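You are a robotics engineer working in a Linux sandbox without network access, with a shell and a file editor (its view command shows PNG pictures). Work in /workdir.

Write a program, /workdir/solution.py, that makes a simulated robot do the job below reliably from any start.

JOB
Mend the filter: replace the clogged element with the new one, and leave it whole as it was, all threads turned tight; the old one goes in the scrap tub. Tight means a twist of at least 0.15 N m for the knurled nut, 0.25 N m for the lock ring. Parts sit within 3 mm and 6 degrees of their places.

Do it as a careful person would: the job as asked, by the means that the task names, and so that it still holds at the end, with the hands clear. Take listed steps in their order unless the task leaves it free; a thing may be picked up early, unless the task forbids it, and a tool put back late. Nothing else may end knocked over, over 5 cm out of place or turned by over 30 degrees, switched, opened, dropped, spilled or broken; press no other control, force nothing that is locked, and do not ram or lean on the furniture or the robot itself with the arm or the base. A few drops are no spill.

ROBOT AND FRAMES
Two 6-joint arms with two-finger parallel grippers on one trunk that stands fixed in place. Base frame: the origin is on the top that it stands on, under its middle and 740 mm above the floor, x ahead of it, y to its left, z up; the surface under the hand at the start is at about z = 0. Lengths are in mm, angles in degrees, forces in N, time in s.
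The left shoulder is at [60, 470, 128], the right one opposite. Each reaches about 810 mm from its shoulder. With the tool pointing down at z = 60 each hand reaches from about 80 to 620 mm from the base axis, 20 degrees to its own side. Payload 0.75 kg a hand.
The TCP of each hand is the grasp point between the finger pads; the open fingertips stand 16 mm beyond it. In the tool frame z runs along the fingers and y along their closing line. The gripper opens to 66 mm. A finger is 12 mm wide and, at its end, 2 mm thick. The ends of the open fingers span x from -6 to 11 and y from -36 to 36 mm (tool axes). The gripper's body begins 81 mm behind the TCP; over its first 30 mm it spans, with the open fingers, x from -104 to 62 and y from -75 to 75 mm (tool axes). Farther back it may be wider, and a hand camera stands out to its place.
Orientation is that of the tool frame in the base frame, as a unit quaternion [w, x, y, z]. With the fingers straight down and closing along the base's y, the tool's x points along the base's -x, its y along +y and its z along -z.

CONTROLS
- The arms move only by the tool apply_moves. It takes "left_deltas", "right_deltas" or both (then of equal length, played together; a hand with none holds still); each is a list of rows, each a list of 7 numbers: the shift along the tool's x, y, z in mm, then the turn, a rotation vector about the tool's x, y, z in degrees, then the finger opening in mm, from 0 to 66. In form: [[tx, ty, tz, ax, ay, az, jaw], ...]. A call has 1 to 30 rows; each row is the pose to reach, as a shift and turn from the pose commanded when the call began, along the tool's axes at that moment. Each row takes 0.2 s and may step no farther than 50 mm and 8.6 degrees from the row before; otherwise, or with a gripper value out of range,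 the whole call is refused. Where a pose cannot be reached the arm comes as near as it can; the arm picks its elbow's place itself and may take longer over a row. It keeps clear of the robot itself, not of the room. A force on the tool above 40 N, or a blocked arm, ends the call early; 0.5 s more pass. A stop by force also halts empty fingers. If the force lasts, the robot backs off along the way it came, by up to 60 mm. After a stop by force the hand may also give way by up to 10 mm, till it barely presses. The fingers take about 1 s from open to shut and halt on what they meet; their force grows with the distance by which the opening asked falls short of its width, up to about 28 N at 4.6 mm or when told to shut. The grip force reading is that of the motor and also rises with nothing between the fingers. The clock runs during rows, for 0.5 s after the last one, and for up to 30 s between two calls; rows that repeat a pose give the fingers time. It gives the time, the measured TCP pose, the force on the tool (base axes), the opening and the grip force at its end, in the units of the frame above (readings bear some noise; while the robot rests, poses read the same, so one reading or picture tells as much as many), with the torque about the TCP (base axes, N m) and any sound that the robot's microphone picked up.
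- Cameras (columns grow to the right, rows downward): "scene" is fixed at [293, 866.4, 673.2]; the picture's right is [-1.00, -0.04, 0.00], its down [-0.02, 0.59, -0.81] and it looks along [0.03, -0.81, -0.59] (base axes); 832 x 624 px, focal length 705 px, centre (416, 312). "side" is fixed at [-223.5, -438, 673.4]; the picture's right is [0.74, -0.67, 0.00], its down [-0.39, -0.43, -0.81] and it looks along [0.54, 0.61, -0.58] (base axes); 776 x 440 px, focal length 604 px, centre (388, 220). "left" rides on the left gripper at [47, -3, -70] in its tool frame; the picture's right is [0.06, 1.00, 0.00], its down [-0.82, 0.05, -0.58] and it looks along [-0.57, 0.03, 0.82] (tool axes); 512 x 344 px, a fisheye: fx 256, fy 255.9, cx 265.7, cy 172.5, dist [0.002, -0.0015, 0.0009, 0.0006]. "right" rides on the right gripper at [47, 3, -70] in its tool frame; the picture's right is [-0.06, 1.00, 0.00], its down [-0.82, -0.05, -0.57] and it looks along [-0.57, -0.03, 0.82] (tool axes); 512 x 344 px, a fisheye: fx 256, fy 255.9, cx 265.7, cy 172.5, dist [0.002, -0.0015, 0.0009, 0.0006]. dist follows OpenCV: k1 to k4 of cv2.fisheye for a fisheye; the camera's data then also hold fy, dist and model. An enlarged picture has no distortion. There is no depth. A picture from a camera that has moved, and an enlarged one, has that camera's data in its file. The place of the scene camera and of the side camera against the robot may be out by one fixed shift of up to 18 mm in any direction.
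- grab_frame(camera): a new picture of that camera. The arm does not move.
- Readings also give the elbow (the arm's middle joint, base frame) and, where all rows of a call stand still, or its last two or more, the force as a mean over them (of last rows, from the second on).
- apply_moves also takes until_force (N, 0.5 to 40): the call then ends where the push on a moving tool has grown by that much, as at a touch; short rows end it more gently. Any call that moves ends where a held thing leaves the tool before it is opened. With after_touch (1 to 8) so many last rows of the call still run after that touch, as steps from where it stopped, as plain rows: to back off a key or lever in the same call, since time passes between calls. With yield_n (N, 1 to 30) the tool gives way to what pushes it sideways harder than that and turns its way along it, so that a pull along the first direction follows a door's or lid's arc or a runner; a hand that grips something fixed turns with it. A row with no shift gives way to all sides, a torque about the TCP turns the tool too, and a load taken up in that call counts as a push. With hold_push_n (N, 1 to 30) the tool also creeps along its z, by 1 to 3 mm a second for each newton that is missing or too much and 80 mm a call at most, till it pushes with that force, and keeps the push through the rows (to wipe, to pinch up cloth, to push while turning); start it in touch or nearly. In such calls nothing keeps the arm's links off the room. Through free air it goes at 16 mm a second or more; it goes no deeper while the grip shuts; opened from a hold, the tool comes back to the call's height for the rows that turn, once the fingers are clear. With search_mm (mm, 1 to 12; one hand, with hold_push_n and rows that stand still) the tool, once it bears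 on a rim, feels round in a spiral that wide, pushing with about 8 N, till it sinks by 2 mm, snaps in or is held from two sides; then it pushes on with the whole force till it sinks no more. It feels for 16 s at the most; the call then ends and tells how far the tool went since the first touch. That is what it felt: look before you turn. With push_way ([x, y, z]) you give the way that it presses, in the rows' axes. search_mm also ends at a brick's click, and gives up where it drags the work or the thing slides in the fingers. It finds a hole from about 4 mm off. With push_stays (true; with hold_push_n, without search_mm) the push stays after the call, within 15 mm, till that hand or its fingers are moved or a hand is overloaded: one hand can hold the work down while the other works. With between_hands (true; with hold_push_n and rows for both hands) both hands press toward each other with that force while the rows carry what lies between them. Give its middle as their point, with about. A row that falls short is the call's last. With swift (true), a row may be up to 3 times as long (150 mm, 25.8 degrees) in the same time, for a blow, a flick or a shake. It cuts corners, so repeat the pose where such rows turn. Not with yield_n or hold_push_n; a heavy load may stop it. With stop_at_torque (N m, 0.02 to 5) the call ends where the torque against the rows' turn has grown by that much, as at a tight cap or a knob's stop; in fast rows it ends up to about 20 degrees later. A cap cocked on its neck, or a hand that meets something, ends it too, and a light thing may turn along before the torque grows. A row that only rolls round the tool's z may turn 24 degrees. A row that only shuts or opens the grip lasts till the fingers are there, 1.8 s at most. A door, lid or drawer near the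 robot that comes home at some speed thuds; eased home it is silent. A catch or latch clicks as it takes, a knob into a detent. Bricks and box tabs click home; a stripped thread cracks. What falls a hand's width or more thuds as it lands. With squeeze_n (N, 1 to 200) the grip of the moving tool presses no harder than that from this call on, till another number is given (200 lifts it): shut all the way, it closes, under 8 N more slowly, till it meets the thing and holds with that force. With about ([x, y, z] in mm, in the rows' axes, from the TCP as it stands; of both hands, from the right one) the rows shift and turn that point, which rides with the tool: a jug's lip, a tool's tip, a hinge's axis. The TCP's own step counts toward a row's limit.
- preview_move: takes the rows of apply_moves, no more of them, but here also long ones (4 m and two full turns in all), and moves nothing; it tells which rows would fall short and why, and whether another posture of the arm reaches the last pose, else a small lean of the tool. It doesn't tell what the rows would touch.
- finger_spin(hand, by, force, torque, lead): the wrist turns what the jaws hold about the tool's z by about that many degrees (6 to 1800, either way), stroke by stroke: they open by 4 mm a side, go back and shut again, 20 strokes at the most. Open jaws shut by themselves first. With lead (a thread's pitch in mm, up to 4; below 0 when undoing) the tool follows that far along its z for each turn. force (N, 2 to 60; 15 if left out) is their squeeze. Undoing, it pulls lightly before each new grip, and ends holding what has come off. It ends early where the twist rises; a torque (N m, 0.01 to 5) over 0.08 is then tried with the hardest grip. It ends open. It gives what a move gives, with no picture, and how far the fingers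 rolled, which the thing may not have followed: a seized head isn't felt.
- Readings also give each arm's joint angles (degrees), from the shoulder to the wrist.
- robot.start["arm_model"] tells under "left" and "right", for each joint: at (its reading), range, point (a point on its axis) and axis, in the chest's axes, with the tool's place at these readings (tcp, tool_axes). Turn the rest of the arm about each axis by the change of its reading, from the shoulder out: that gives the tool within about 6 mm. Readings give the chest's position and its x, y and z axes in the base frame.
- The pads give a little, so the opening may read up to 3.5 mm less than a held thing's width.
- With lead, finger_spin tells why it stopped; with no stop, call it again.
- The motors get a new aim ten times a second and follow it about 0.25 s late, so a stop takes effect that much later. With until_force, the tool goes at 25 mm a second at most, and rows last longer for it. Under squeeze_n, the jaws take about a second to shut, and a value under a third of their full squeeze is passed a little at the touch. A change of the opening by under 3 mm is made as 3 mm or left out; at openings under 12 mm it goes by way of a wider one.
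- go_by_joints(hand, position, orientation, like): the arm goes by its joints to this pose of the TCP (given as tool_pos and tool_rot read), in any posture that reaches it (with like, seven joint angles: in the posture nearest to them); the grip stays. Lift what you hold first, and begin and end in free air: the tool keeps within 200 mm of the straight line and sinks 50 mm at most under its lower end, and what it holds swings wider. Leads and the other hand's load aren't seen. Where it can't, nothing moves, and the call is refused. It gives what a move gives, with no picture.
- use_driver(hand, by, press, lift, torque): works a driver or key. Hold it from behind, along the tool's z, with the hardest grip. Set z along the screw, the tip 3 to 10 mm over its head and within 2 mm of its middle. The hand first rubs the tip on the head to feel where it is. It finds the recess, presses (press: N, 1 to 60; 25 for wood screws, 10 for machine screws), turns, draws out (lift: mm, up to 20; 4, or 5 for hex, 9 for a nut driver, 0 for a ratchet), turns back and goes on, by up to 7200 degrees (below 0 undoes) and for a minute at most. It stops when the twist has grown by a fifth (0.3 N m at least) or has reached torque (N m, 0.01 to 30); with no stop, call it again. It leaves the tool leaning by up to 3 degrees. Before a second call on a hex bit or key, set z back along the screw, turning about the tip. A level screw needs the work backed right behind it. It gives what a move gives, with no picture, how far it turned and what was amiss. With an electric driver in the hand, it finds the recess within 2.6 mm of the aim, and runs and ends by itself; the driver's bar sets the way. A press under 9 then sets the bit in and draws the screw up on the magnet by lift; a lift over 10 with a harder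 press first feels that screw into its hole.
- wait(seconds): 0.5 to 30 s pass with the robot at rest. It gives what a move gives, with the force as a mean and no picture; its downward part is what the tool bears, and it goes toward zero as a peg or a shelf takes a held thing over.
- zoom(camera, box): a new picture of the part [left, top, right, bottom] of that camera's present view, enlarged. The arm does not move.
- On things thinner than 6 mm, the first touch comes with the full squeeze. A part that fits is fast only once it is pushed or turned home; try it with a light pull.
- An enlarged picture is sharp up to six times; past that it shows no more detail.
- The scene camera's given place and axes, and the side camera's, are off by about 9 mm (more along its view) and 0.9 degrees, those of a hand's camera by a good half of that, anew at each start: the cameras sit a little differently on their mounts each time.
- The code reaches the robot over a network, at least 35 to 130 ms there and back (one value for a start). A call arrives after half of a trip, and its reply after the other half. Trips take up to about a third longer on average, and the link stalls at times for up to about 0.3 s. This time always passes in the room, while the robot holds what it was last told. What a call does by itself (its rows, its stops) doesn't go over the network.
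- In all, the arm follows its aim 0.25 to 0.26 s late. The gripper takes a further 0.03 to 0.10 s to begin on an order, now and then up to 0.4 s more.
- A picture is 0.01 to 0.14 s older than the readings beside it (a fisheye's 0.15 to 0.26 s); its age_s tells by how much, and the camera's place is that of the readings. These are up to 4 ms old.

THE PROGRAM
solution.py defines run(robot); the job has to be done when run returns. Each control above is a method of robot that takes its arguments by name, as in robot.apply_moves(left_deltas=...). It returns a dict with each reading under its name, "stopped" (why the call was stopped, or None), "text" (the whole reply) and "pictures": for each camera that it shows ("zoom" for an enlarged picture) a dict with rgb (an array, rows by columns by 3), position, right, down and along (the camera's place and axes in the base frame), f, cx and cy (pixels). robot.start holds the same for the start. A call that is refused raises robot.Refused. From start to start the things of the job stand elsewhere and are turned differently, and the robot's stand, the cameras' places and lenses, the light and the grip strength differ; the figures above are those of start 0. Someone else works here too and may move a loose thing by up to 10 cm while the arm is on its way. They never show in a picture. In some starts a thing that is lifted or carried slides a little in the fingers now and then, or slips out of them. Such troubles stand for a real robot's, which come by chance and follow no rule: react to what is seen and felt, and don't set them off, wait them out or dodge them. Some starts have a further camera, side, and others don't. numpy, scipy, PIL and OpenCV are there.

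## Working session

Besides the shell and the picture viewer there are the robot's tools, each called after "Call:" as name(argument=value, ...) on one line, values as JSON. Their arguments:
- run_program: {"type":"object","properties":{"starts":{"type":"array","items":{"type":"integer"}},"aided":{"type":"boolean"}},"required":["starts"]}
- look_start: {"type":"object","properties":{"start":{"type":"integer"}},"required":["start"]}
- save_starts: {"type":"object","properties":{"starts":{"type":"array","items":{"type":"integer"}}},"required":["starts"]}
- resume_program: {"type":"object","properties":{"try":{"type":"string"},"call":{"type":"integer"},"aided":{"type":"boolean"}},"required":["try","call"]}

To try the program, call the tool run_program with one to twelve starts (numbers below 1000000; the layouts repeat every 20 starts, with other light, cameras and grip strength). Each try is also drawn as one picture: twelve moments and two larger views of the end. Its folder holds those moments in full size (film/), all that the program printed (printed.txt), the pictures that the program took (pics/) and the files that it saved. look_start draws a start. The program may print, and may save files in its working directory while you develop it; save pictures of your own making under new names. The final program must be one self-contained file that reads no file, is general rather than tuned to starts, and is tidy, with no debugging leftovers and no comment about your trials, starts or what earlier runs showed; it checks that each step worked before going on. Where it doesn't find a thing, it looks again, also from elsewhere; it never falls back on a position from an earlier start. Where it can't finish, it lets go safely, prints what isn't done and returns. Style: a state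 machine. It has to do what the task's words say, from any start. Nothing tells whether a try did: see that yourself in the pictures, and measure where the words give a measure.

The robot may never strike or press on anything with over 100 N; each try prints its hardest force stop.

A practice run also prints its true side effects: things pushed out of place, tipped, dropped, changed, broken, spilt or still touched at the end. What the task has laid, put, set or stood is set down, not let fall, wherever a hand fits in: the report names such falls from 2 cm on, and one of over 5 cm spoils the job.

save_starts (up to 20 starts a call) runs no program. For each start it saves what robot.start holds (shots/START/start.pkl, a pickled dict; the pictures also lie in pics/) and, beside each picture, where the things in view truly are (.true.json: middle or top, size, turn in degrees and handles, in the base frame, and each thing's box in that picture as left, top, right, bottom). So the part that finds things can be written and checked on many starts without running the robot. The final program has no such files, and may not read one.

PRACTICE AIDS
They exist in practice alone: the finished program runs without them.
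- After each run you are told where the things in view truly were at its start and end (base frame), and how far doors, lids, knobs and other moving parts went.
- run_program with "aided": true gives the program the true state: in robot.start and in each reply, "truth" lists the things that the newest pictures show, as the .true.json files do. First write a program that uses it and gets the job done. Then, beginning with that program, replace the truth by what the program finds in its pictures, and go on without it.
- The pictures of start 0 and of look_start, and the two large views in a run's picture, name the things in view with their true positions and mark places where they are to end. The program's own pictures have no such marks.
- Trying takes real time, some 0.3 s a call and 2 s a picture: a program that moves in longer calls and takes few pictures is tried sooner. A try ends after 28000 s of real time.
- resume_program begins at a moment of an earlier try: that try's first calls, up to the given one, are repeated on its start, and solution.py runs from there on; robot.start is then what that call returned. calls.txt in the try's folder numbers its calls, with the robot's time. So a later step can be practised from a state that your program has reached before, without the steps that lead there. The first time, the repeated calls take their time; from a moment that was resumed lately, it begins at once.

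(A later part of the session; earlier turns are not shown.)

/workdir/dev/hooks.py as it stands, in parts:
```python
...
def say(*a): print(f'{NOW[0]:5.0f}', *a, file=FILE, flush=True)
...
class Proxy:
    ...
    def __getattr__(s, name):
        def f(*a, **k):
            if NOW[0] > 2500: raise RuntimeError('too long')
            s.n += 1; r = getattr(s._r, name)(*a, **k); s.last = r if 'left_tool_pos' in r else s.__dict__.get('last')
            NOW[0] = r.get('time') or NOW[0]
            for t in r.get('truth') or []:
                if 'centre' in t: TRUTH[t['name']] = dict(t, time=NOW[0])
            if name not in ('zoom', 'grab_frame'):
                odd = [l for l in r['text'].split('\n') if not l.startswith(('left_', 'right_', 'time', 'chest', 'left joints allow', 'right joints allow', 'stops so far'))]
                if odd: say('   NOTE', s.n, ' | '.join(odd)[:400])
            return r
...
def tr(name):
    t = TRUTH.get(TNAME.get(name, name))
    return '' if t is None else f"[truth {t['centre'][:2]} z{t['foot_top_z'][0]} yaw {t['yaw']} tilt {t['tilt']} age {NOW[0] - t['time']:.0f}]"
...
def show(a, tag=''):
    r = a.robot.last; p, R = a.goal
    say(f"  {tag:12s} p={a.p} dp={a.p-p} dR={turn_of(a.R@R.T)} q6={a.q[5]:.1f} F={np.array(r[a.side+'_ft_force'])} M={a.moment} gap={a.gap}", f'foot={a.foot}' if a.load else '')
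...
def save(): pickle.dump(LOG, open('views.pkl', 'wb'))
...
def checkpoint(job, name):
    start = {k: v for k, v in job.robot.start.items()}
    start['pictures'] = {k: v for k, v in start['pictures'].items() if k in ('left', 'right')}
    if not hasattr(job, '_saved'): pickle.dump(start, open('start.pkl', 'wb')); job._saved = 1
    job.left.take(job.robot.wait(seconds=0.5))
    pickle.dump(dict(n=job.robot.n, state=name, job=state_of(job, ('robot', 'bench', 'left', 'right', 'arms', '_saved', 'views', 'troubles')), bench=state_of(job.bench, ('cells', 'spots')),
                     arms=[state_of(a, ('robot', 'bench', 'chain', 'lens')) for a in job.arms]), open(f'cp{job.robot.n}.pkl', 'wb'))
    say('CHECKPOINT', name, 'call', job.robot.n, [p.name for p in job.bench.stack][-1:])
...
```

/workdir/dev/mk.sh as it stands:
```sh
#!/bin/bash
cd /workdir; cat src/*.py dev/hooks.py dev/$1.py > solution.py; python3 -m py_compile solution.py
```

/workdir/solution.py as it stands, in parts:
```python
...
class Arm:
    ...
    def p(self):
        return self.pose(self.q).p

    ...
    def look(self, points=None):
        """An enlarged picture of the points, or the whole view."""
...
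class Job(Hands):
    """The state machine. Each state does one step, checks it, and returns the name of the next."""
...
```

```bash
cd /workdir && cat src/e_hands.py
```

```text
# ---------------------------------------------------------------- handling

def grip_point(part, foot, R, axis=UP):
    """Where the TCP is when the tool, turned by R, grips a part."""
    return foot + (part.hold + 3.5 * np.linalg.norm(np.cross(axis, R[:, 2]))) * axis - R @ part.pad


def standoff(part):
    """How far back along its fingers the hand stands to look at a part."""
    return part.height - part.hold + 38


class Hands:
    """Finding, gripping, carrying and setting down."""

    STATIONS = ((-40, 290), (15, 270), (-68, 380), (-35, 380))      # bearings and distances from the left shoulder

    def __init__(self, robot):
        self.robot, self.bench = robot, Bench()
        self.left, self.right = self.arms = [Arm(robot, side, self.bench) for side in ('left', 'right')]

    # -- looking

    @staticmethod
    def station(arm, bearing, distance, z=280., roll=0.):
        """A pose over the table, given for the left arm and mirrored for the right."""
        bearing *= 1 if arm.side == 'left' else -1
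        return Pose(at(arm.chain.shoulder + distance * along(bearing), z), facing(bearing, 0, roll))

    def rest_pose(self, arm):
        return self.station(arm, -15, 240, 310)

    def use(self, arm):
        """Gets the other arm out of the way of this one."""
        for other in self.arms:
            if other is not arm and np.linalg.norm(other.goal.p - self.rest_pose(other).p) > 30:
                other.travel(*self.rest_pose(other))
        return arm

    def nearer_arm(self, point):
        return min(self.arms, key=lambda arm: flat(point - arm.chain.shoulder))

    def review(self, arm):
        """Takes a wide picture, follows the things that have been moved, and tells whether there were any."""
        view, moved = arm.look(), False
        for thing, pose in list(self.bench.places.items()):
            if thing.missing(view, pose) and not self.bench.hides(view.p, pose.p, thing):
                moved = True
                del self.bench.places[thing]
                self.spot(view, thing)
        self.bench.record(view)
        return moved

    def spot(self, view, thing, near=None):
        fit = self.bench.locate(view, thing, near, 25)
        if fit:
            self.bench.places[thing] = Pose(fit.p, fit.R)
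        return fit is not None

    def seek(self, thing, last=None):
        """Looks for a thing from more and more places, beginning with those near its last one."""
        stops = [(arm, self.station(arm, *station)) for arm in self.arms for station in self.STATIONS if not arm.load]
        if last is not None:
            stops.sort(key=lambda stop: flat(stop[1].p - last))
        for (arm, (p, R)), roll in product(stops, (0, 115, -115)):
            self.use(arm).travel(p, turn([0, 0, roll]) @ R)
            view = arm.look()
            self.bench.record(view)
            if self.spot(view, thing):
                return
        raise Setback(f'the {thing.name} is not to be found')

    def viewpoint(self, arm, point, distance, roll=0.):
        """A pose from which the camera sees a point between the fingers, as steeply as the arm can."""
        for tilt in (0, 10, 20, 30, 45, 60):
            R = facing(arm.bearing(point), tilt, roll)
            p = point - R @ [-0.12 * distance, 0, distance]
            q = arm.posture(p, R)
            if q is not None and clearance(arm.balls(q, OPEN, arm.load), self.bench.columns()) > 20:
                return Pose(p, R)
        raise Setback(f'the {arm.side} camera cannot be brought there')

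    def place_of(self, thing):
        if thing not in self.bench.places:
            self.seek(thing)
        return self.bench.places[thing]

    def confirm(self, arm, thing):
        """Measures a thing's place from close by, and tells whether it is about where it was thought to be."""
        before = self.bench.places.pop(thing)
        if self.spot(arm.look(thing.corners(before, 18)), thing, before) or self.spot(arm.look(), thing):
            p, R = self.bench.places[thing]
            return flat(p - before.p) < 8 and R[:, 2] @ before.R[:, 2] > 0.97
        self.seek(thing, before.p)
        return False

    def check_grip(self, arm):
        """Measures where the held part is in the fingers: about where it was, or slid by some way."""
        part, foot, tilt = arm.load
        view = arm.look(part.corners(Pose(arm.foot, arm.R @ facing(0, tilt).T), 10))
        if arm.gap < part.width - 7:
            raise Setback(f'the {part.name} has left the hand')
        pose = Pose(arm.foot, arm.R @ facing(0, tilt).T)
        near, slid = (Fit(view, part.free_outline, pose, [sigma, .5, sigma, .01, .01, .01], doubt, arm.R, part.hold)
                      for sigma, doubt in ((0.6, 1.5), (8, 9)))
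        fit = slid if slid.count > 1.2 * near.count else near
        if fit.share > 0.3:
            arm.load = Load(part, arm.R.T @ (fit.p - arm.p), tilt)

    # -- planning

    def plan_grip(self, arm, part, place, tilt):
        """The best tool orientation of this tilt for a part at a place, and its merit: mostly the room round the hand."""
        if stands(place):
            swings = (0, 15, -15, 30, -30, 50, -50, 70, -70, 90, -90, 120, -120, 145, -145)
            choices = [(0.05 * abs(swing), facing(arm.bearing(place.p) + swing, tilt)) for swing in swings]
        else:
            choices = [(0, place.R @ facing(0 if tilt > 0 else 180, tilt))]
        columns, best = self.bench.columns(but=part), (-np.inf, None)
        for cost, R in choices:
            if best[0] >= 20 - cost:
                break
            p = grip_point(part, place.p, R, place.R[:, 2])
            postures = [arm.posture(p + shift, R, margin=6) for shift in (0, -standoff(part) * R[:, 2], 60 * UP)]
            if all(q is not None for q in postures):
                shapes = [arm.balls(q, part.width + 16) for q in postures]
                if lowest(shapes[0]) > 0:
                    room = min(20, *(clearance(balls, columns) for balls in shapes))
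                    best = max(best, (room - cost, R), key=lambda entry: entry[0])
        return best

    def orientation(self, arm, part, place, tilt):
        R = self.plan_grip(arm, part, place, tilt)[1]
        if R is None:
            raise Setback(f'the {arm.side} arm cannot hold the {part.name} there')
        return R

    def plan_carry(self, arm, part, places, tilts=None):
        """The best tilt for gripping a part at all of some places, and its merit."""
        best = (-np.inf, None)
        for tilt in tilts or part.tilts:
            cost = 0.15 * abs(tilt)
            if best[0] < 20 - cost:
                merit = min(self.plan_grip(arm, part, place, tilt)[0] for place in places) - cost
                best = max(best, (merit, tilt), key=lambda entry: entry[0])
        return best

    def free_spots(self, part, wish, usable):
        """Spots that leave room round a part, the best first: those near the wished one."""
        spots, columns = self.bench.cells.reshape(-1, 3), self.bench.columns(but=part)
        spots = spots[usable(spots)]
        wanted = np.where(columns[:, 3] > 80, 125, 110 if part.height > 80 else 55)
        lack = (wanted + columns[:, 2] - flat(spots[:, None, :2] - columns[:, :2])).max(1)
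        return spots[np.argsort(8 * np.maximum(lack, 0) + flat(spots - wish))]

    def parking_spot(self, part):
        """Small parts stand near the filter, tall ones well to the side."""
        shoulder, centre = self.left.chain.shoulder, self.bench.filter.p
        aside = shoulder + 290 * along(25)
        wish = aside if part.height > 80 else centre + 210 * along(self.left.bearing(centre) - 150)
        return self.free_spots(part, wish, lambda s: (np.abs(flat(s - shoulder) - 365) < 85) & (s[:, 1] < aside[1] + 10))[0]

    # -- moving things

    def grip(self, arm, part, foot, tilt, squeeze=None):
        """Shuts the fingers on a part that stands between them."""
        arm.set_jaw(0, squeeze_n=squeeze or part.squeeze)
        if not -5 < arm.gap - part.width < 2:
            raise Setback(f'the fingers have missed the {part.name}')
        arm.load = Load(part, arm.R.T @ (foot - arm.p), tilt)

    def release(self, arm):
        """Lets the arm relax where it is, and opens the fingers."""
        part, arm.load, arm.aim = arm.load.part, None, arm.q
        arm.play([arm.aim])
        arm.set_jaw(part.width + 16)

    def pick(self, arm, part, tilt):
        """Lifts a part off the table. Tells False, with nothing done, if it turns out to be elsewhere."""
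        seen = self.bench.places[part]
        R = self.orientation(arm, part, seen, tilt)
        self.use(arm).set_jaw(part.width + 16)
        arm.travel(grip_point(part, seen.p, R, seen.R[:, 2]) - standoff(part) * R[:, 2], R)
        if not self.confirm(arm, part):
            return False
        place = self.bench.places[part]
        R = place.R @ seen.R.T @ R
        p = grip_point(part, place.p, R, place.R[:, 2])
        arm.move(p - 10 * R[:, 2], R, step=8)
        arm.settle(1, 2)
        arm.move(p, step=2.5)
        arm.settle(1, 1)
        self.grip(arm, part, place.p, tilt)
        del self.bench.places[part]
        arm.carry(place.p + 25 * UP, step=6)
        self.check_grip(arm)
        return True

    def fetch(self, part):
        """Has the left hand take up a part from the table."""
        for attempt in range(6):
            places = [self.place_of(part)]
            merit, tilt = self.plan_carry(self.left, part, places)
            if merit < -8 or merit < 10 and attempt < 2 and self.plan_carry(self.right, part, places)[0] > merit + 6:
                self.bring_over(part)
            elif self.pick(self.left, part, tilt):
                return
        raise Setback(f'the {part.name} could not be taken up')

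    def hold_over(self, arm, spot, height):
        """Brings the held part upright to a height over a spot on the table."""
        part, foot, tilt = arm.load
        R = self.orientation(arm, part, standing(spot), tilt)
        self.use(arm).travel(spot + height * UP - R @ foot, R)

    def set_down(self, arm, spot):
        """Lowers the held part onto a spot right under it, lets go and draws back."""
        part = arm.load.part
        self.check_grip(arm)
        arm.carry(spot + 4 * UP, step=6)
        for depth in (4, 7, 10, 13):
            arm.carry(spot - depth * UP, step=2)
            if arm.force[2] > 5 or arm.miss[2] > 1.5 and arm.foot[2] < spot[2] + 4:
                break
        if arm.foot[2] > spot[2] + 9:
            raise Setback(f'the {part.name} does not come down on the table')
        self.bench.places[part] = standing(at(arm.foot, spot[2]))
        self.release(arm)
        arm.move(arm.p - standoff(part) * arm.R[:, 2], step=8)

    def park(self, arm):
        """Stands the held part where the hand that needs it next gets at it well."""
        part = arm.load.part
        for _ in range(3):
            spot = self.parking_spot(part) if arm is self.left and part is not OLD else self.handover_spot(part, arm, arm.load.tilt)
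            self.hold_over(arm, spot, 25)
            if not self.review(arm):
                break
        self.set_down(arm, spot)
        self.confirm(arm, part)

    def shared_spots(self, part):
        """Spots that both arms reach."""
        shoulders = [arm.chain.shoulder for arm in self.arms]
        wish = np.mean(shoulders, 0) + [150, 0, 0]
        return self.free_spots(part, wish, lambda s: np.all([flat(s - p) < 600 for p in shoulders], 0))[:24:3]

    def handover_spot(self, part, giver, tilt):
        """A spot where one arm can stand a part for the other."""
        taker, spots = self.arms[giver is self.left], self.shared_spots(part)
        merits = [min(self.plan_grip(giver, part, place, tilt)[0], self.plan_carry(taker, part, [place])[0]) for place in map(standing, spots)]
        return spots[np.argmax(np.minimum(merits, 12))]

    def bring_over(self, part):
        """Takes a part in any way that there is room for, and parks it. Tells False if it turns out to be elsewhere."""
        seen = self.bench.places[part]
        tilts = (*part.tilts, 20, 35, 48, -20) if stands(seen) else (48, -42, 65, -55, 78)
        spots = {self.left: self.shared_spots(part)[0] if part is OLD else self.parking_spot(part), self.right: self.shared_spots(part)[0]}
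        plans = [(*self.plan_carry(arm, part, [place, standing(spot)], tilts), arm, place)
                 for arm, spot in spots.items() for place in part.either_way(seen)]
        merit, tilt, arm, self.bench.places[part] = max(plans, key=lambda plan: plan[0])
        if merit < -12:
            raise Setback(f'no hand has room to grip the {part.name}')
        if not self.pick(arm, part, tilt):
            return False
        self.park(arm)
        return True
```

```bash
cd /workdir && cat src/f_job.py
```

```text
# ---------------------------------------------------------------- the job

NUT_TWIST, RING_TWIST = 0.26, 0.5       # N m, well over the 0.15 and 0.25 that count as tight
BUILD = (NEW, SEAL, BAFFLE, NUT, BOWL, GUARD)
MOST_TRIES = 9


class Job(Hands):
    """The state machine. Each state does one step, checks it, and returns the name of the next."""

    def __init__(self, robot):
        super().__init__(robot)
        self.views, self.stud_seen = [], []
        self.fallen = {}        # the parts that have left a hand, and where
        self.nut, self.ring = Thread(1, 6), Thread(2, 3)
        self.scrapped = self.snapped = False
        self.troubles = (Setback, robot.Refused, np.linalg.LinAlgError)

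    def run(self):
        """Runs the states till the job is done, or till one step has been tried too often; a setback counts double."""
        state, tries = 'choose', Counter()
        while state != 'done':
            step = state, tuple(self.bench.stack)
            tries[step] += state != 'choose'
            if tries[step] > MOST_TRIES:
                return self.give_up()
            try:
                state = getattr(self, state)()
            except self.troubles as trouble:
                print(f'Setback in {state}: {trouble}')
                tries[step] += 1
                state = 'recover'
        print('The filter is mended.')

    @property
    def centre(self):
        return self.bench.filter.p

    @property
    def yaw(self):
        """The left arm's heading at the filter."""
        return self.left.bearing(self.centre)

    @property
    def stud(self):
        """The stud's place, as measured on the parts that came off it."""
        return at(np.mean(self.stud_seen + [self.centre], axis=0), 0)

    @property
    def top(self):
        """The height of the filter as it stands."""
        return 176 if BOWL in self.bench.stack else 152

    # -- survey

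    def find_filter(self):
        """A rough pose of the filter, from the fixed cameras or from the left hand's."""
        def pictures():
            yield self.robot.start['pictures'].values()
            for station, roll in product(self.STATIONS, (0, 115, -115)):
                self.left.move(*self.station(self.left, *station, 310, roll))
                yield [self.robot.grab_frame(camera=camera)['pictures'][camera] for camera in ('left', 'scene')]

        for batch in pictures():
            fits = [fit for fit in (self.bench.locate(View(picture), FILTER) for picture in batch) if fit and fit.count > 90]
            if fits:
                best = max(fits, key=lambda fit: fit.count)
                return Pose(at(np.median([fit.p for fit in fits], axis=0), 0), turn([0, 0, heading(best.R[:, 0])]))
        raise Setback('the filter is not to be found')

    def glance(self, arm):
        """Takes a wide picture for the map."""
        self.views.append((arm, arm.q, arm.look()))
        return self.views[-1][2]

    def sight(self, calibration):
        fit = self.bench.locate(self.glance(calibration.arm), calibration.thing, calibration.landmark(), 90)
        if fit:
            calibration.sight(Pose(fit.p, fit.R))

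    def draw_map(self):
        """Finds the loose things and the bare table in the wide pictures."""
        for arm, q, view in self.views:
            view.p, view.R = arm.camera_pose(q)
        for thing in (TUB, NEW):
            fits = [(arm.offset.any(), fit.count * fit.share / np.linalg.norm(fit.p - view.p), Pose(fit.p, fit.R))
                    for arm, _, view in self.views for fit in [self.bench.locate(view, thing)] if fit]
            if fits:
                self.bench.places[thing] = max(fits, key=lambda entry: entry[:2])[2]
        self.bench.bare[:] = False
        for _, _, view in self.views:
            self.bench.record(view)

    def gauge_left(self):
        """Measures the left arm's errors, and the filter's place, from the poses that the work will need."""
        arm = self.left
        for each in self.arms:
            each.resync()
        self.right.move(*self.rest_pose(self.right))
        calibration = Calibration(arm, FILTER, self.find_filter(), 30)

        def go(back, z, tilt, roll=0, swing=0):
            centre = calibration.landmark().p
            yaw = arm.bearing(centre) + swing
            arm.move(at(centre - back * along(yaw), z), facing(yaw, tilt, roll))

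        for pose in ((40, 280, 8), (0, 245, 4, 110), (0, 245, 4, -110)):
            go(*pose)
            self.sight(calibration)
        calibration.check(2)
        go(110, 230, 0)
        calibration.sight_fingers()
        calibration.sight()
        go(75, 100, 45, swing=25)
        calibration.sight(outline=FILTER.plate)
        go(110, 230, 0)
        go(0, 230, 0)
        calibration.sight()
        calibration.check(6)
        self.bench.filter = calibration.landmark()
        return 'choose'

    def survey(self):
        for arm, stations in ((self.left, self.STATIONS[:2]), (self.right, self.STATIONS[2:])):
            for station, roll in zip(np.repeat(stations, 3, axis=0), (-115, 0, 115, 115, 0, -115)):
                arm.move(*self.station(arm, *station, roll=roll))
                self.glance(arm)
            if arm is self.left:
                arm.move(*self.rest_pose(arm))
        self.draw_map()
        return 'choose'

    def gauge_right(self):
        """Measures the right arm's errors on the tub."""
        arm = self.right
        calibration = Calibration(arm, TUB, self.place_of(TUB), 15)
        for distance, roll in ((250, -100), (250, 100), (230, 0), (170, 0)):
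            self.use(arm).travel(*self.viewpoint(arm, at(calibration.landmark().p, TUB.height), distance, roll))
            self.sight(calibration)
        arm.travel(*self.rest_pose(arm))
        calibration.sight_fingers()
        calibration.check(4)
        self.draw_map()
        self.views.clear()
        return 'choose'

    def choose(self):
        """Picks the next step from what is on the filter and in the hands."""
        stack = self.bench.stack
        if self.bench.filter is None:
            return 'gauge_left'
        if not self.bench.bare.any():
            return 'survey'
        if self.views:
            return 'gauge_right'
        if self.fallen:
            return 'retrieve'
        if OLD in stack:
            if self.left.load:
                return 'put_aside'
            if stack[-1] is NUT:
                return 'undo_nut'
            return 'undo_ring' if stack[-1] is BOWL and self.ring.tight else 'take_off'
        if not self.scrapped:
            return 'scrap'
        if NUT in stack and not self.nut.tight:
            return 'tighten_nut'
        if BOWL in stack and not self.ring.tight:
            return 'tighten_ring'
        if GUARD not in stack:
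            return 'put_on'
        return 'inspect' if self.snapped else 'push_guard'

    # -- taking apart

    def reach_for(self, part, foot, R):
        """Brings the open fingers down round a part on the filter."""
        arm, p = self.use(self.left), grip_point(part, foot, R)
        arm.set_jaw(part.width + 14)
        arm.travel(at(p, self.top + 35), R)
        arm.settle(1.5, 4)
        arm.move(p + 8 * UP, step=6)
        arm.settle(1, 2)
        arm.move(p, step=2.5)
        arm.settle(0.8, 0.8)

    def lift_clear(self):
        """Lifts the held part straight off the filter."""
        arm, part = self.left, self.left.load.part
        height = self.top + (26 if part is BOWL else 14)
        arm.carry(at(self.stud, arm.foot[2] + 15), step=3)
        arm.carry(at(self.stud, height), step=7)
        if arm.foot[2] < height - 8:
            raise Setback(f'the {part.name} does not come off')
        self.check_grip(arm)
        self.bench.stack.remove(part)

    def take_off(self):
        arm, part = self.left, self.bench.stack[-1]
        foot, tilt = at(self.stud, part.seat), part.tilts[0]
        if part is OLD:
            merit, best = self.plan_carry(arm, OLD, [self.scrap_place()], OLD.tilts[:2])
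            tilt = best if merit > 0 else tilt
        self.reach_for(part, foot, facing(self.yaw, tilt))
        self.grip(arm, part, foot, tilt)
        if part in (BAFFLE, SEAL):
            self.check_grip(arm)
            self.stud_seen.append(arm.foot)
        self.lift_clear()
        return 'choose'

    def put_aside(self):
        for arm in self.arms:
            if arm.load:
                self.park(arm)
        return 'choose'

    def ring_pose(self, swing, back=0., up=0.):
        """The fingers come at the ring aslant, from a heading that is swing more than the arm's own."""
        R = facing(self.yaw + swing, 45)
        return Pose(at(self.centre - back * along(self.yaw + swing), RING.hold + self.ring.rise + up) - R @ [3, 0, 7], R)

    def sweep(self, start, end, back=0.):
        """Swings the hand round the ring."""
        swings = np.linspace(start, end, int(abs(end - start) / 8) + 2)[1:]
        self.left.follow(self.left.along_poses(self.left.aim, [self.ring_pose(swing, back) for swing in swings]))

    def come_to_ring(self):
        arm = self.use(self.left)
        arm.set_jaw(OPEN)
        arm.travel(*self.ring_pose(RING.swings[0], 70, 32))
        arm.move(*self.ring_pose(RING.swings[0], 25), step=12)

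    def leave_ring(self, swing):
        self.left.move(*self.ring_pose(swing, 70, 32))

    def grip_ring(self, swing):
        arm = self.left
        arm.move(*self.ring_pose(swing), step=8)
        arm.settle(1.5, 1.5)
        arm.set_jaw(0, squeeze_n=HARDEST)
        if not -5 < arm.gap - RING.width < 2:
            raise Setback('the fingers have missed the lock ring')

    def swing_back(self, start, end):
        """Lets go of the ring and swings round it at a distance."""
        self.left.set_jaw(OPEN)
        self.left.move(*self.ring_pose(start, 25), step=12)
        if start != end:
            self.sweep(start, end, 25)

    def gives_way(self):
        """Pulls lightly upward on what the fingers hold, and tells whether it came along."""
        arm = self.left
        p, before = arm.goal.p, arm.p[2]
        arm.move(p + 8 * UP, step=4)
        if arm.p[2] - before > 4.2:
            return True
        arm.move(p, step=4)
        return False

    def undo_ring(self):
        (near, far), ring = RING.swings, self.ring
        self.come_to_ring()
        for _ in range(24):
            self.grip_ring(near)
            ring.backed += far - near
            self.sweep(near, far)
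            free = ring.backed > ring.travel and self.gives_way()
            if free:
                self.left.move(*self.ring_pose(far), step=4)
            self.swing_back(far, near)
            if free:
                self.leave_ring(near)
                ring.tight = False
                return 'choose'
        raise Setback('the lock ring does not come loose')

    @property
    def nut_foot(self):
        return at(self.stud, NUT.seat + self.nut.rise)

    def roll_back(self, angle):
        """Lets go of the nut and rolls the open fingers round it."""
        arm = self.left
        arm.load = None
        arm.set_jaw(NUT.width + 12)
        arm.roll(angle)
        arm.move(grip_point(NUT, self.nut_foot, arm.goal.R))
        arm.settle(1, 1)

    def undo_nut(self):
        arm, nut = self.left, self.nut
        self.reach_for(NUT, self.nut_foot, facing(self.yaw, 0, -150))
        nut.tight = False
        for _ in range(16):
            self.grip(arm, NUT, self.nut_foot, 0)
            arm.roll(300)
            nut.backed += 300
            if nut.backed > nut.travel + 90 and self.gives_way():
                self.lift_clear()
                arm.roll(-150)
                return 'choose'
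            self.roll_back(-300)
        raise Setback('the nut does not come loose')

    def scrap_place(self):
        return standing(self.place_of(TUB).p + TUB.floor * UP)

    def scrap(self):
        """Stands the old element in the tub, with the hand that has room there."""
        goal = self.scrap_place()
        arm = next((arm for arm in self.arms if arm.load), None)
        if arm is None:
            plans = [(*self.plan_carry(arm, OLD, [self.place_of(OLD), goal]), arm) for arm in self.arms]
            merit, tilt, arm = max(plans, key=lambda plan: plan[0])
            if merit < -5:
                self.bring_over(OLD)
            else:
                self.pick(arm, OLD, tilt)
        elif self.plan_grip(arm, OLD, goal, arm.load.tilt)[0] < 0.15 * arm.load.tilt - 5:
            self.park(arm)
        else:
            self.use(arm).travel(*self.viewpoint(arm, goal.p, 220))
            if self.confirm(arm, TUB):
                goal = self.scrap_place()
                self.hold_over(arm, goal.p, 60)
                if not self.review(arm):
                    self.set_down(arm, goal.p)
                    self.check_scrap(arm)
        return 'choose'

    def check_scrap(self, arm):
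        """Looks whether the old element is in the tub, and notes it."""
        self.use(arm).set_jaw(OPEN)
        for _ in range(3):
            arm.travel(*self.viewpoint(arm, self.place_of(TUB).p, 220))
            if self.confirm(arm, TUB):
                break
        self.scrapped = not TUB.is_empty(arm.look(), self.bench.places[TUB])
        if self.scrapped:
            self.bench.places.pop(OLD, None)
        return self.scrapped

    # -- building up

    def put_on(self):
        arm, part = self.left, BUILD[len(self.bench.stack)]
        if not arm.load:
            self.fetch(part)
            return 'choose'
        entry = {BOWL: 139, GUARD: 164}.get(part, 150)
        height = self.top + (26 if part is BOWL else 14)

        def upright():
            return facing(self.yaw + (20 if arm.load.tilt > 22 else 0), arm.load.tilt, 150 if part is NUT else 0)

        self.use(arm).travel(at(self.stud, height) - upright() @ arm.load.foot, upright())
        self.check_grip(arm)
        depth = min(10, entry - part.seat) if part is not NUT else 7
        for shift in (0 * UP, *(2.2 * around(6))):
            arm.carry(at(self.stud + shift, entry + 6), step=3)
            arm.settle(0.5, 1.5, arm.load.foot)
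            arm.carry(at(self.stud + shift, entry - depth), step=2)
            if arm.foot[2] < entry - depth / 2 + (part is NUT):
                break
        else:
            raise Setback(f'the {part.name} does not go on')
        if part is NUT:
            self.bench.stack.append(NUT)
            self.nut.backed = self.nut.travel
            return 'tighten_nut'
        arm.heard.clear()
        arm.carry(at(self.stud, part.seat + 6), step=4)
        arm.carry(at(self.stud, part.seat - 3), step=2)
        if arm.foot[2] > part.seat + 5.5:
            raise Setback(f'the {part.name} does not go down to its seat')
        self.bench.stack.append(part)
        if part is GUARD:
            return 'push_guard'
        if part is BOWL:
            self.ring.backed = self.ring.travel + 60
        self.leave_top()
        return 'choose'

    def leave_top(self):
        """Lets go of the uppermost part and rises clear of the filter."""
        self.release(self.left)
        self.left.move(at(self.left.p, self.top + 35), step=8)

    def tighten_nut(self):
        """Runs the nut down; when the twist grows past that of free running, goes on in small steps."""
        arm, nut, twists = self.left, self.nut, []
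        if not arm.load:
            self.reach_for(NUT, self.nut_foot, facing(self.yaw, 0, 150))
        for _ in range(14):
            self.grip(arm, NUT, self.nut_foot, 0, HARDEST)
            rolled, miss = 0, arm.miss
            while rolled < 280 and flat(arm.miss - miss) < 5:
                grown = np.array(twists[-2:] or [0]) - (np.percentile(twists, 30) if len(twists) > 8 else 0.1)
                if grown.min() > NUT_TWIST:
                    nut.tight = True
                    self.leave_top()
                    return 'choose'
                step = 4 if grown.max() > 0.08 else 25 if nut.backed < 400 else 50
                arm.roll(-step)
                rolled, nut.backed = rolled + step, nut.backed - step
                twists.append(arm.twist(self.stud))
            self.roll_back(rolled)
        raise Setback('the nut does not get tight')

    def tighten_ring(self):
        """Turns the ring till it withstands the hardest grip in two strokes running."""
        (near, far), arm, ring = RING.swings, self.left, self.ring
        self.come_to_ring()
        self.sweep(near, far, 25)
        withstood = 0
        for _ in range(22):
            self.grip_ring(far)
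            swing, miss, held = far, arm.miss, False
            while swing > near and not held:
                step = 10 if ring.backed < 200 else 45
                ring.backed -= step
                self.sweep(swing, swing - step)
                swing -= step
                held = arm.twist(self.centre) > RING_TWIST or flat(arm.miss - miss) > 4
            withstood = withstood + 1 if held else 0
            self.swing_back(swing, near if withstood == 2 else far)
            if withstood == 2:
                self.leave_ring(near)
                ring.tight = True
                return 'choose'
        raise Setback('the lock ring does not get tight')

    def push_guard(self):
        arm = self.left
        if not arm.load:
            self.reach_for(GUARD, at(self.stud, GUARD.seat + 1), facing(self.yaw, GUARD.tilts[0]))
            self.grip(arm, GUARD, at(self.stud, GUARD.seat + 1), GUARD.tilts[0])
        for depth in range(7, 32, 3):
            arm.carry(at(self.stud, GUARD.seat - depth), step=3)
            if 'snap' in arm.heard:
                self.leave_top()
                self.snapped = True
                return 'choose'
        raise Setback('the guard does not snap on')

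    def inspect(self):
        """Looks whether the filter is whole."""
        if not self.is_on_filter(GUARD):
            raise Setback('the guard is not in its place')
        return 'withdraw'

    def withdraw(self):
        for arm in self.arms if self.bench.filter else ():
            arm.travel(*self.rest_pose(arm))
        return 'done'

    # -- setbacks

    def recover(self):
        """Frees the hands, and notes what has left them."""
        stack = self.bench.stack
        for arm in self.arms:
            arm.set_jaw(arm.jaw)
            part = arm.load and arm.load.part
            if part and arm.gap < part.width - 7:
                arm.load, self.fallen[part] = None, arm.p
            elif part in stack and arm.foot[2] > part.seat + 12:
                stack.remove(part)
            elif part in stack:
                self.release(arm)
            if not arm.load and arm.jaw == 0:
                arm.set_jaw(arm.gap + 14)
            if self.bench.filter:
                arm.back_off()
            arm.resync()
        if OLD in stack and BOWL in stack:
            self.ring.tight = True
        return 'put_aside'

    def retrieve(self):
        """Finds a part that has left a hand. Where it lies on its side or stands in the way, parks it."""
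        part, last = next(iter(self.fallen.items()))
        if part not in self.bench.places:
            if (flat(last - self.centre) < 70 and self.is_on_filter(part)
                    or part is OLD and self.check_scrap(self.nearer_arm(self.place_of(TUB).p))):
                del self.fallen[part]
                return 'choose'
            self.seek(part, last)
        arm = self.use(self.nearer_arm(self.bench.places[part].p))
        arm.travel(*self.viewpoint(arm, part.middle(self.bench.places[part]), 150))
        self.spot(arm.look(), part)
        place = self.bench.places[part]
        if stands(place) and flat(place.p - self.centre) > 190 or self.bring_over(part):
            del self.fallen[part]
        return 'choose'

    def is_on_filter(self, part):
        """Looks whether a part is the uppermost on the filter, and notes it."""
        stack, arm = self.bench.stack, self.use(self.left)
        if part not in stack:
            stack.append(part)
        arm.set_jaw(OPEN)
        arm.travel(at(self.centre - 110 * along(self.yaw), 220), facing(self.yaw))
        pose = standing(self.nut_foot if part is NUT else at(self.stud, part.seat))
        if Fit(arm.look(part.corners(pose, 10)), part.free_outline, pose, [2, 2, 2, .01, .01, .01], 4).share < 0.26:
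            stack.remove(part)
        return part in stack

    def give_up(self):
        """Stands down what the hands hold, takes them away, and tells what is not done."""
        for state in (self.recover, self.put_aside, self.withdraw):
            with suppress(*self.troubles):
                state()
        stack = self.bench.stack
        aims = {'the clogged element into the scrap tub': self.scrapped, **{f'the {part.name} on': part in stack for part in BUILD},
                'the knurled nut tight': self.nut.tight, 'the lock ring tight': self.ring.tight, 'the guard snapped home': self.snapped}
        print('Not done:', ', '.join(aim for aim, reached in aims.items() if not reached) or 'the last check')


def run(robot):
    Job(robot).run()
```

```bash
cd /workdir && cat > dev/s8.py <<'EOF'
STATES = 'gauge_left survey gauge_right take_off put_aside undo_ring undo_nut scrap put_on tighten_nut tighten_ring push_guard inspect withdraw recover retrieve'.split()
STEPS = [0]
def wrap_state(name):
    f = getattr(Job, name)
    def g(job):
        STEPS[0] += 1
        if STEPS[0] > 110: raise RuntimeError('too many steps')
        if name not in ('gauge_left', 'survey', 'gauge_right', 'recover', 'tighten_nut', 'push_guard'):
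            checkpoint(job, name); say('   ', *[f'{t.name} {p.p[:2]}' for t, p in job.bench.places.items()])
        say('STATE', name); t0 = time.process_time()
        try: return f(job)
        except job.troubles as e:
            say(traceback.format_exc())
            for a in job.arms: show(a, a.side); a.look()
            job.robot.grab_frame(camera='scene'); say(*[n + tr(n) + '\n' for n in TRUTH]); print(f'[{NOW[0]:.0f} s]', end=' ')
            raise
        finally:
            if time.process_time() - t0 > 20: say('   cpu', time.process_time() - t0)
    setattr(Job, name, g)
for name in STATES: wrap_state(name)
def go(job):
    try: job.run()
    except Exception as e: say(traceback.format_exc()); print('CRASHED', repr(e))
    finally: save()
def run(robot):
    go(Job(Proxy(robot)))
EOF
sed -i 's/if NOW\[0\] > 2500: raise/if NOW[0] > 3200: raise/' dev/hooks.py
dev/mk.sh s8 && python3 -m pyflakes solution.py 2>/dev/null | head; cat dev/off.py; ls runs | tail -30
```

```text
import pickle,glob,sys
import os
for f in sorted(glob.glob('/workdir/src/*.py')): exec(open(f).read())
np.set_printoptions(precision=2, suppress=True, linewidth=200)
def mkview(e):
    v=View(dict(rgb=e['rgb'],f=e['f'],cx=e['centre'][0]+.5,cy=e['centre'][1]+.5,position=e['p'],right=e['R'][:,0],down=e['R'][:,1],along=e['R'][:,2],model='fisheye' if e['fisheye'] else None))
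    return v
def load(run):
    L=pickle.load(open(glob.glob(f'/workdir/runs/{run}*/views.pkl' if '_' not in run else f'/workdir/runs/{run}/views.pkl')[0],'rb'))
    for e in L:
        if 'png' in e: e['rgb']=cv2.imdecode(e.pop('png'),1)
    return L
def label(e): return cv2.putText(e['rgb'][...,::-1].copy(),e['tag'],(5,20),0,.7,(255,255,255),2)
def overlay(v,outline,p,R,k=2,reach=4):
    im=cv2.resize(v.image.astype(np.uint8)[...,::-1],None,fx=k,fy=k,interpolation=cv2.INTER_CUBIC).copy()
    for e in outline(R.T@(v.p-p)):
        for xy in v.project(p+e.points@R.T): cv2.circle(im,tuple(np.clip((xy+.5)*k,-1e4,1e4).astype(int).tolist()),1,(255,0,255),-1)
    f=Fit(v,outline,Pose(p,R),[1e-3]*6,0); _,pix,_=f.measure(outline,reach)
    for xy in pix: cv2.circle(im,tuple(((xy+.5)*k).astype(int).tolist()),1,(0,255,255),-1)
    return im
def tile(ims,cols,w=None,out='/tmp/m.png'):
    w=w or ims[0].shape[1]; ims=[cv2.resize(i,(w,int(i.shape[0]*w/i.shape[1])),interpolation=cv2.INTER_AREA) for i in ims]; h=max(i.shape[0] for i in ims)
    W=np.zeros((h*((len(ims)+cols-1)//cols),w*min(cols,len(ims)),3),np.uint8)
    for k,i in enumerate(ims): W[k//cols*h:k//cols*h+i.shape[0],k%cols*w:k%cols*w+w]=i
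    cv2.imwrite(out,W)
def offjob(run, n=None):
    """A job restored from a checkpoint, without a robot."""
    src=open('/workdir/dev/hooks.py').read()
    ns=globals(); exec("THINGS = [FILTER, TUB, GUARD, BOWL, NUT, BAFFLE, SEAL, OLD, NEW]\n"+src[src.index('def unpack'):src.index('def state_of')], ns)
    if n is None: n=max(int(f.split('cp')[-1][:-4]) for f in glob.glob(f'/workdir/runs/{run}/cp*.pkl'))
    d=pickle.load(open(f'/workdir/runs/{run}/cp{n}.pkl','rb'))
    class Rb: Refused=OSError; start=pickle.load(open(f'/workdir/runs/{run}/start.pkl','rb'))
    job=Job(Rb); job.__dict__.update(unpack(d['job'])); job.bench.__dict__.update(unpack(d['bench']))
    for a,s in zip(job.arms,d['arms']): a.__dict__.update(unpack(s))
    return job
027_start16
027_start17
027_start18
027_start19
027_start20
027_start7
027_start8
027_start9
028_start21
028_start22
028_start23
028_start24
028_start25
028_start26
028_start27
028_start28
028_start33
028_start35
028_start36
028_start9
029_start0
029_start1
029_start10
029_start12
029_start14
029_start18
029_start2
029_start4
029_start5
029_start6
```

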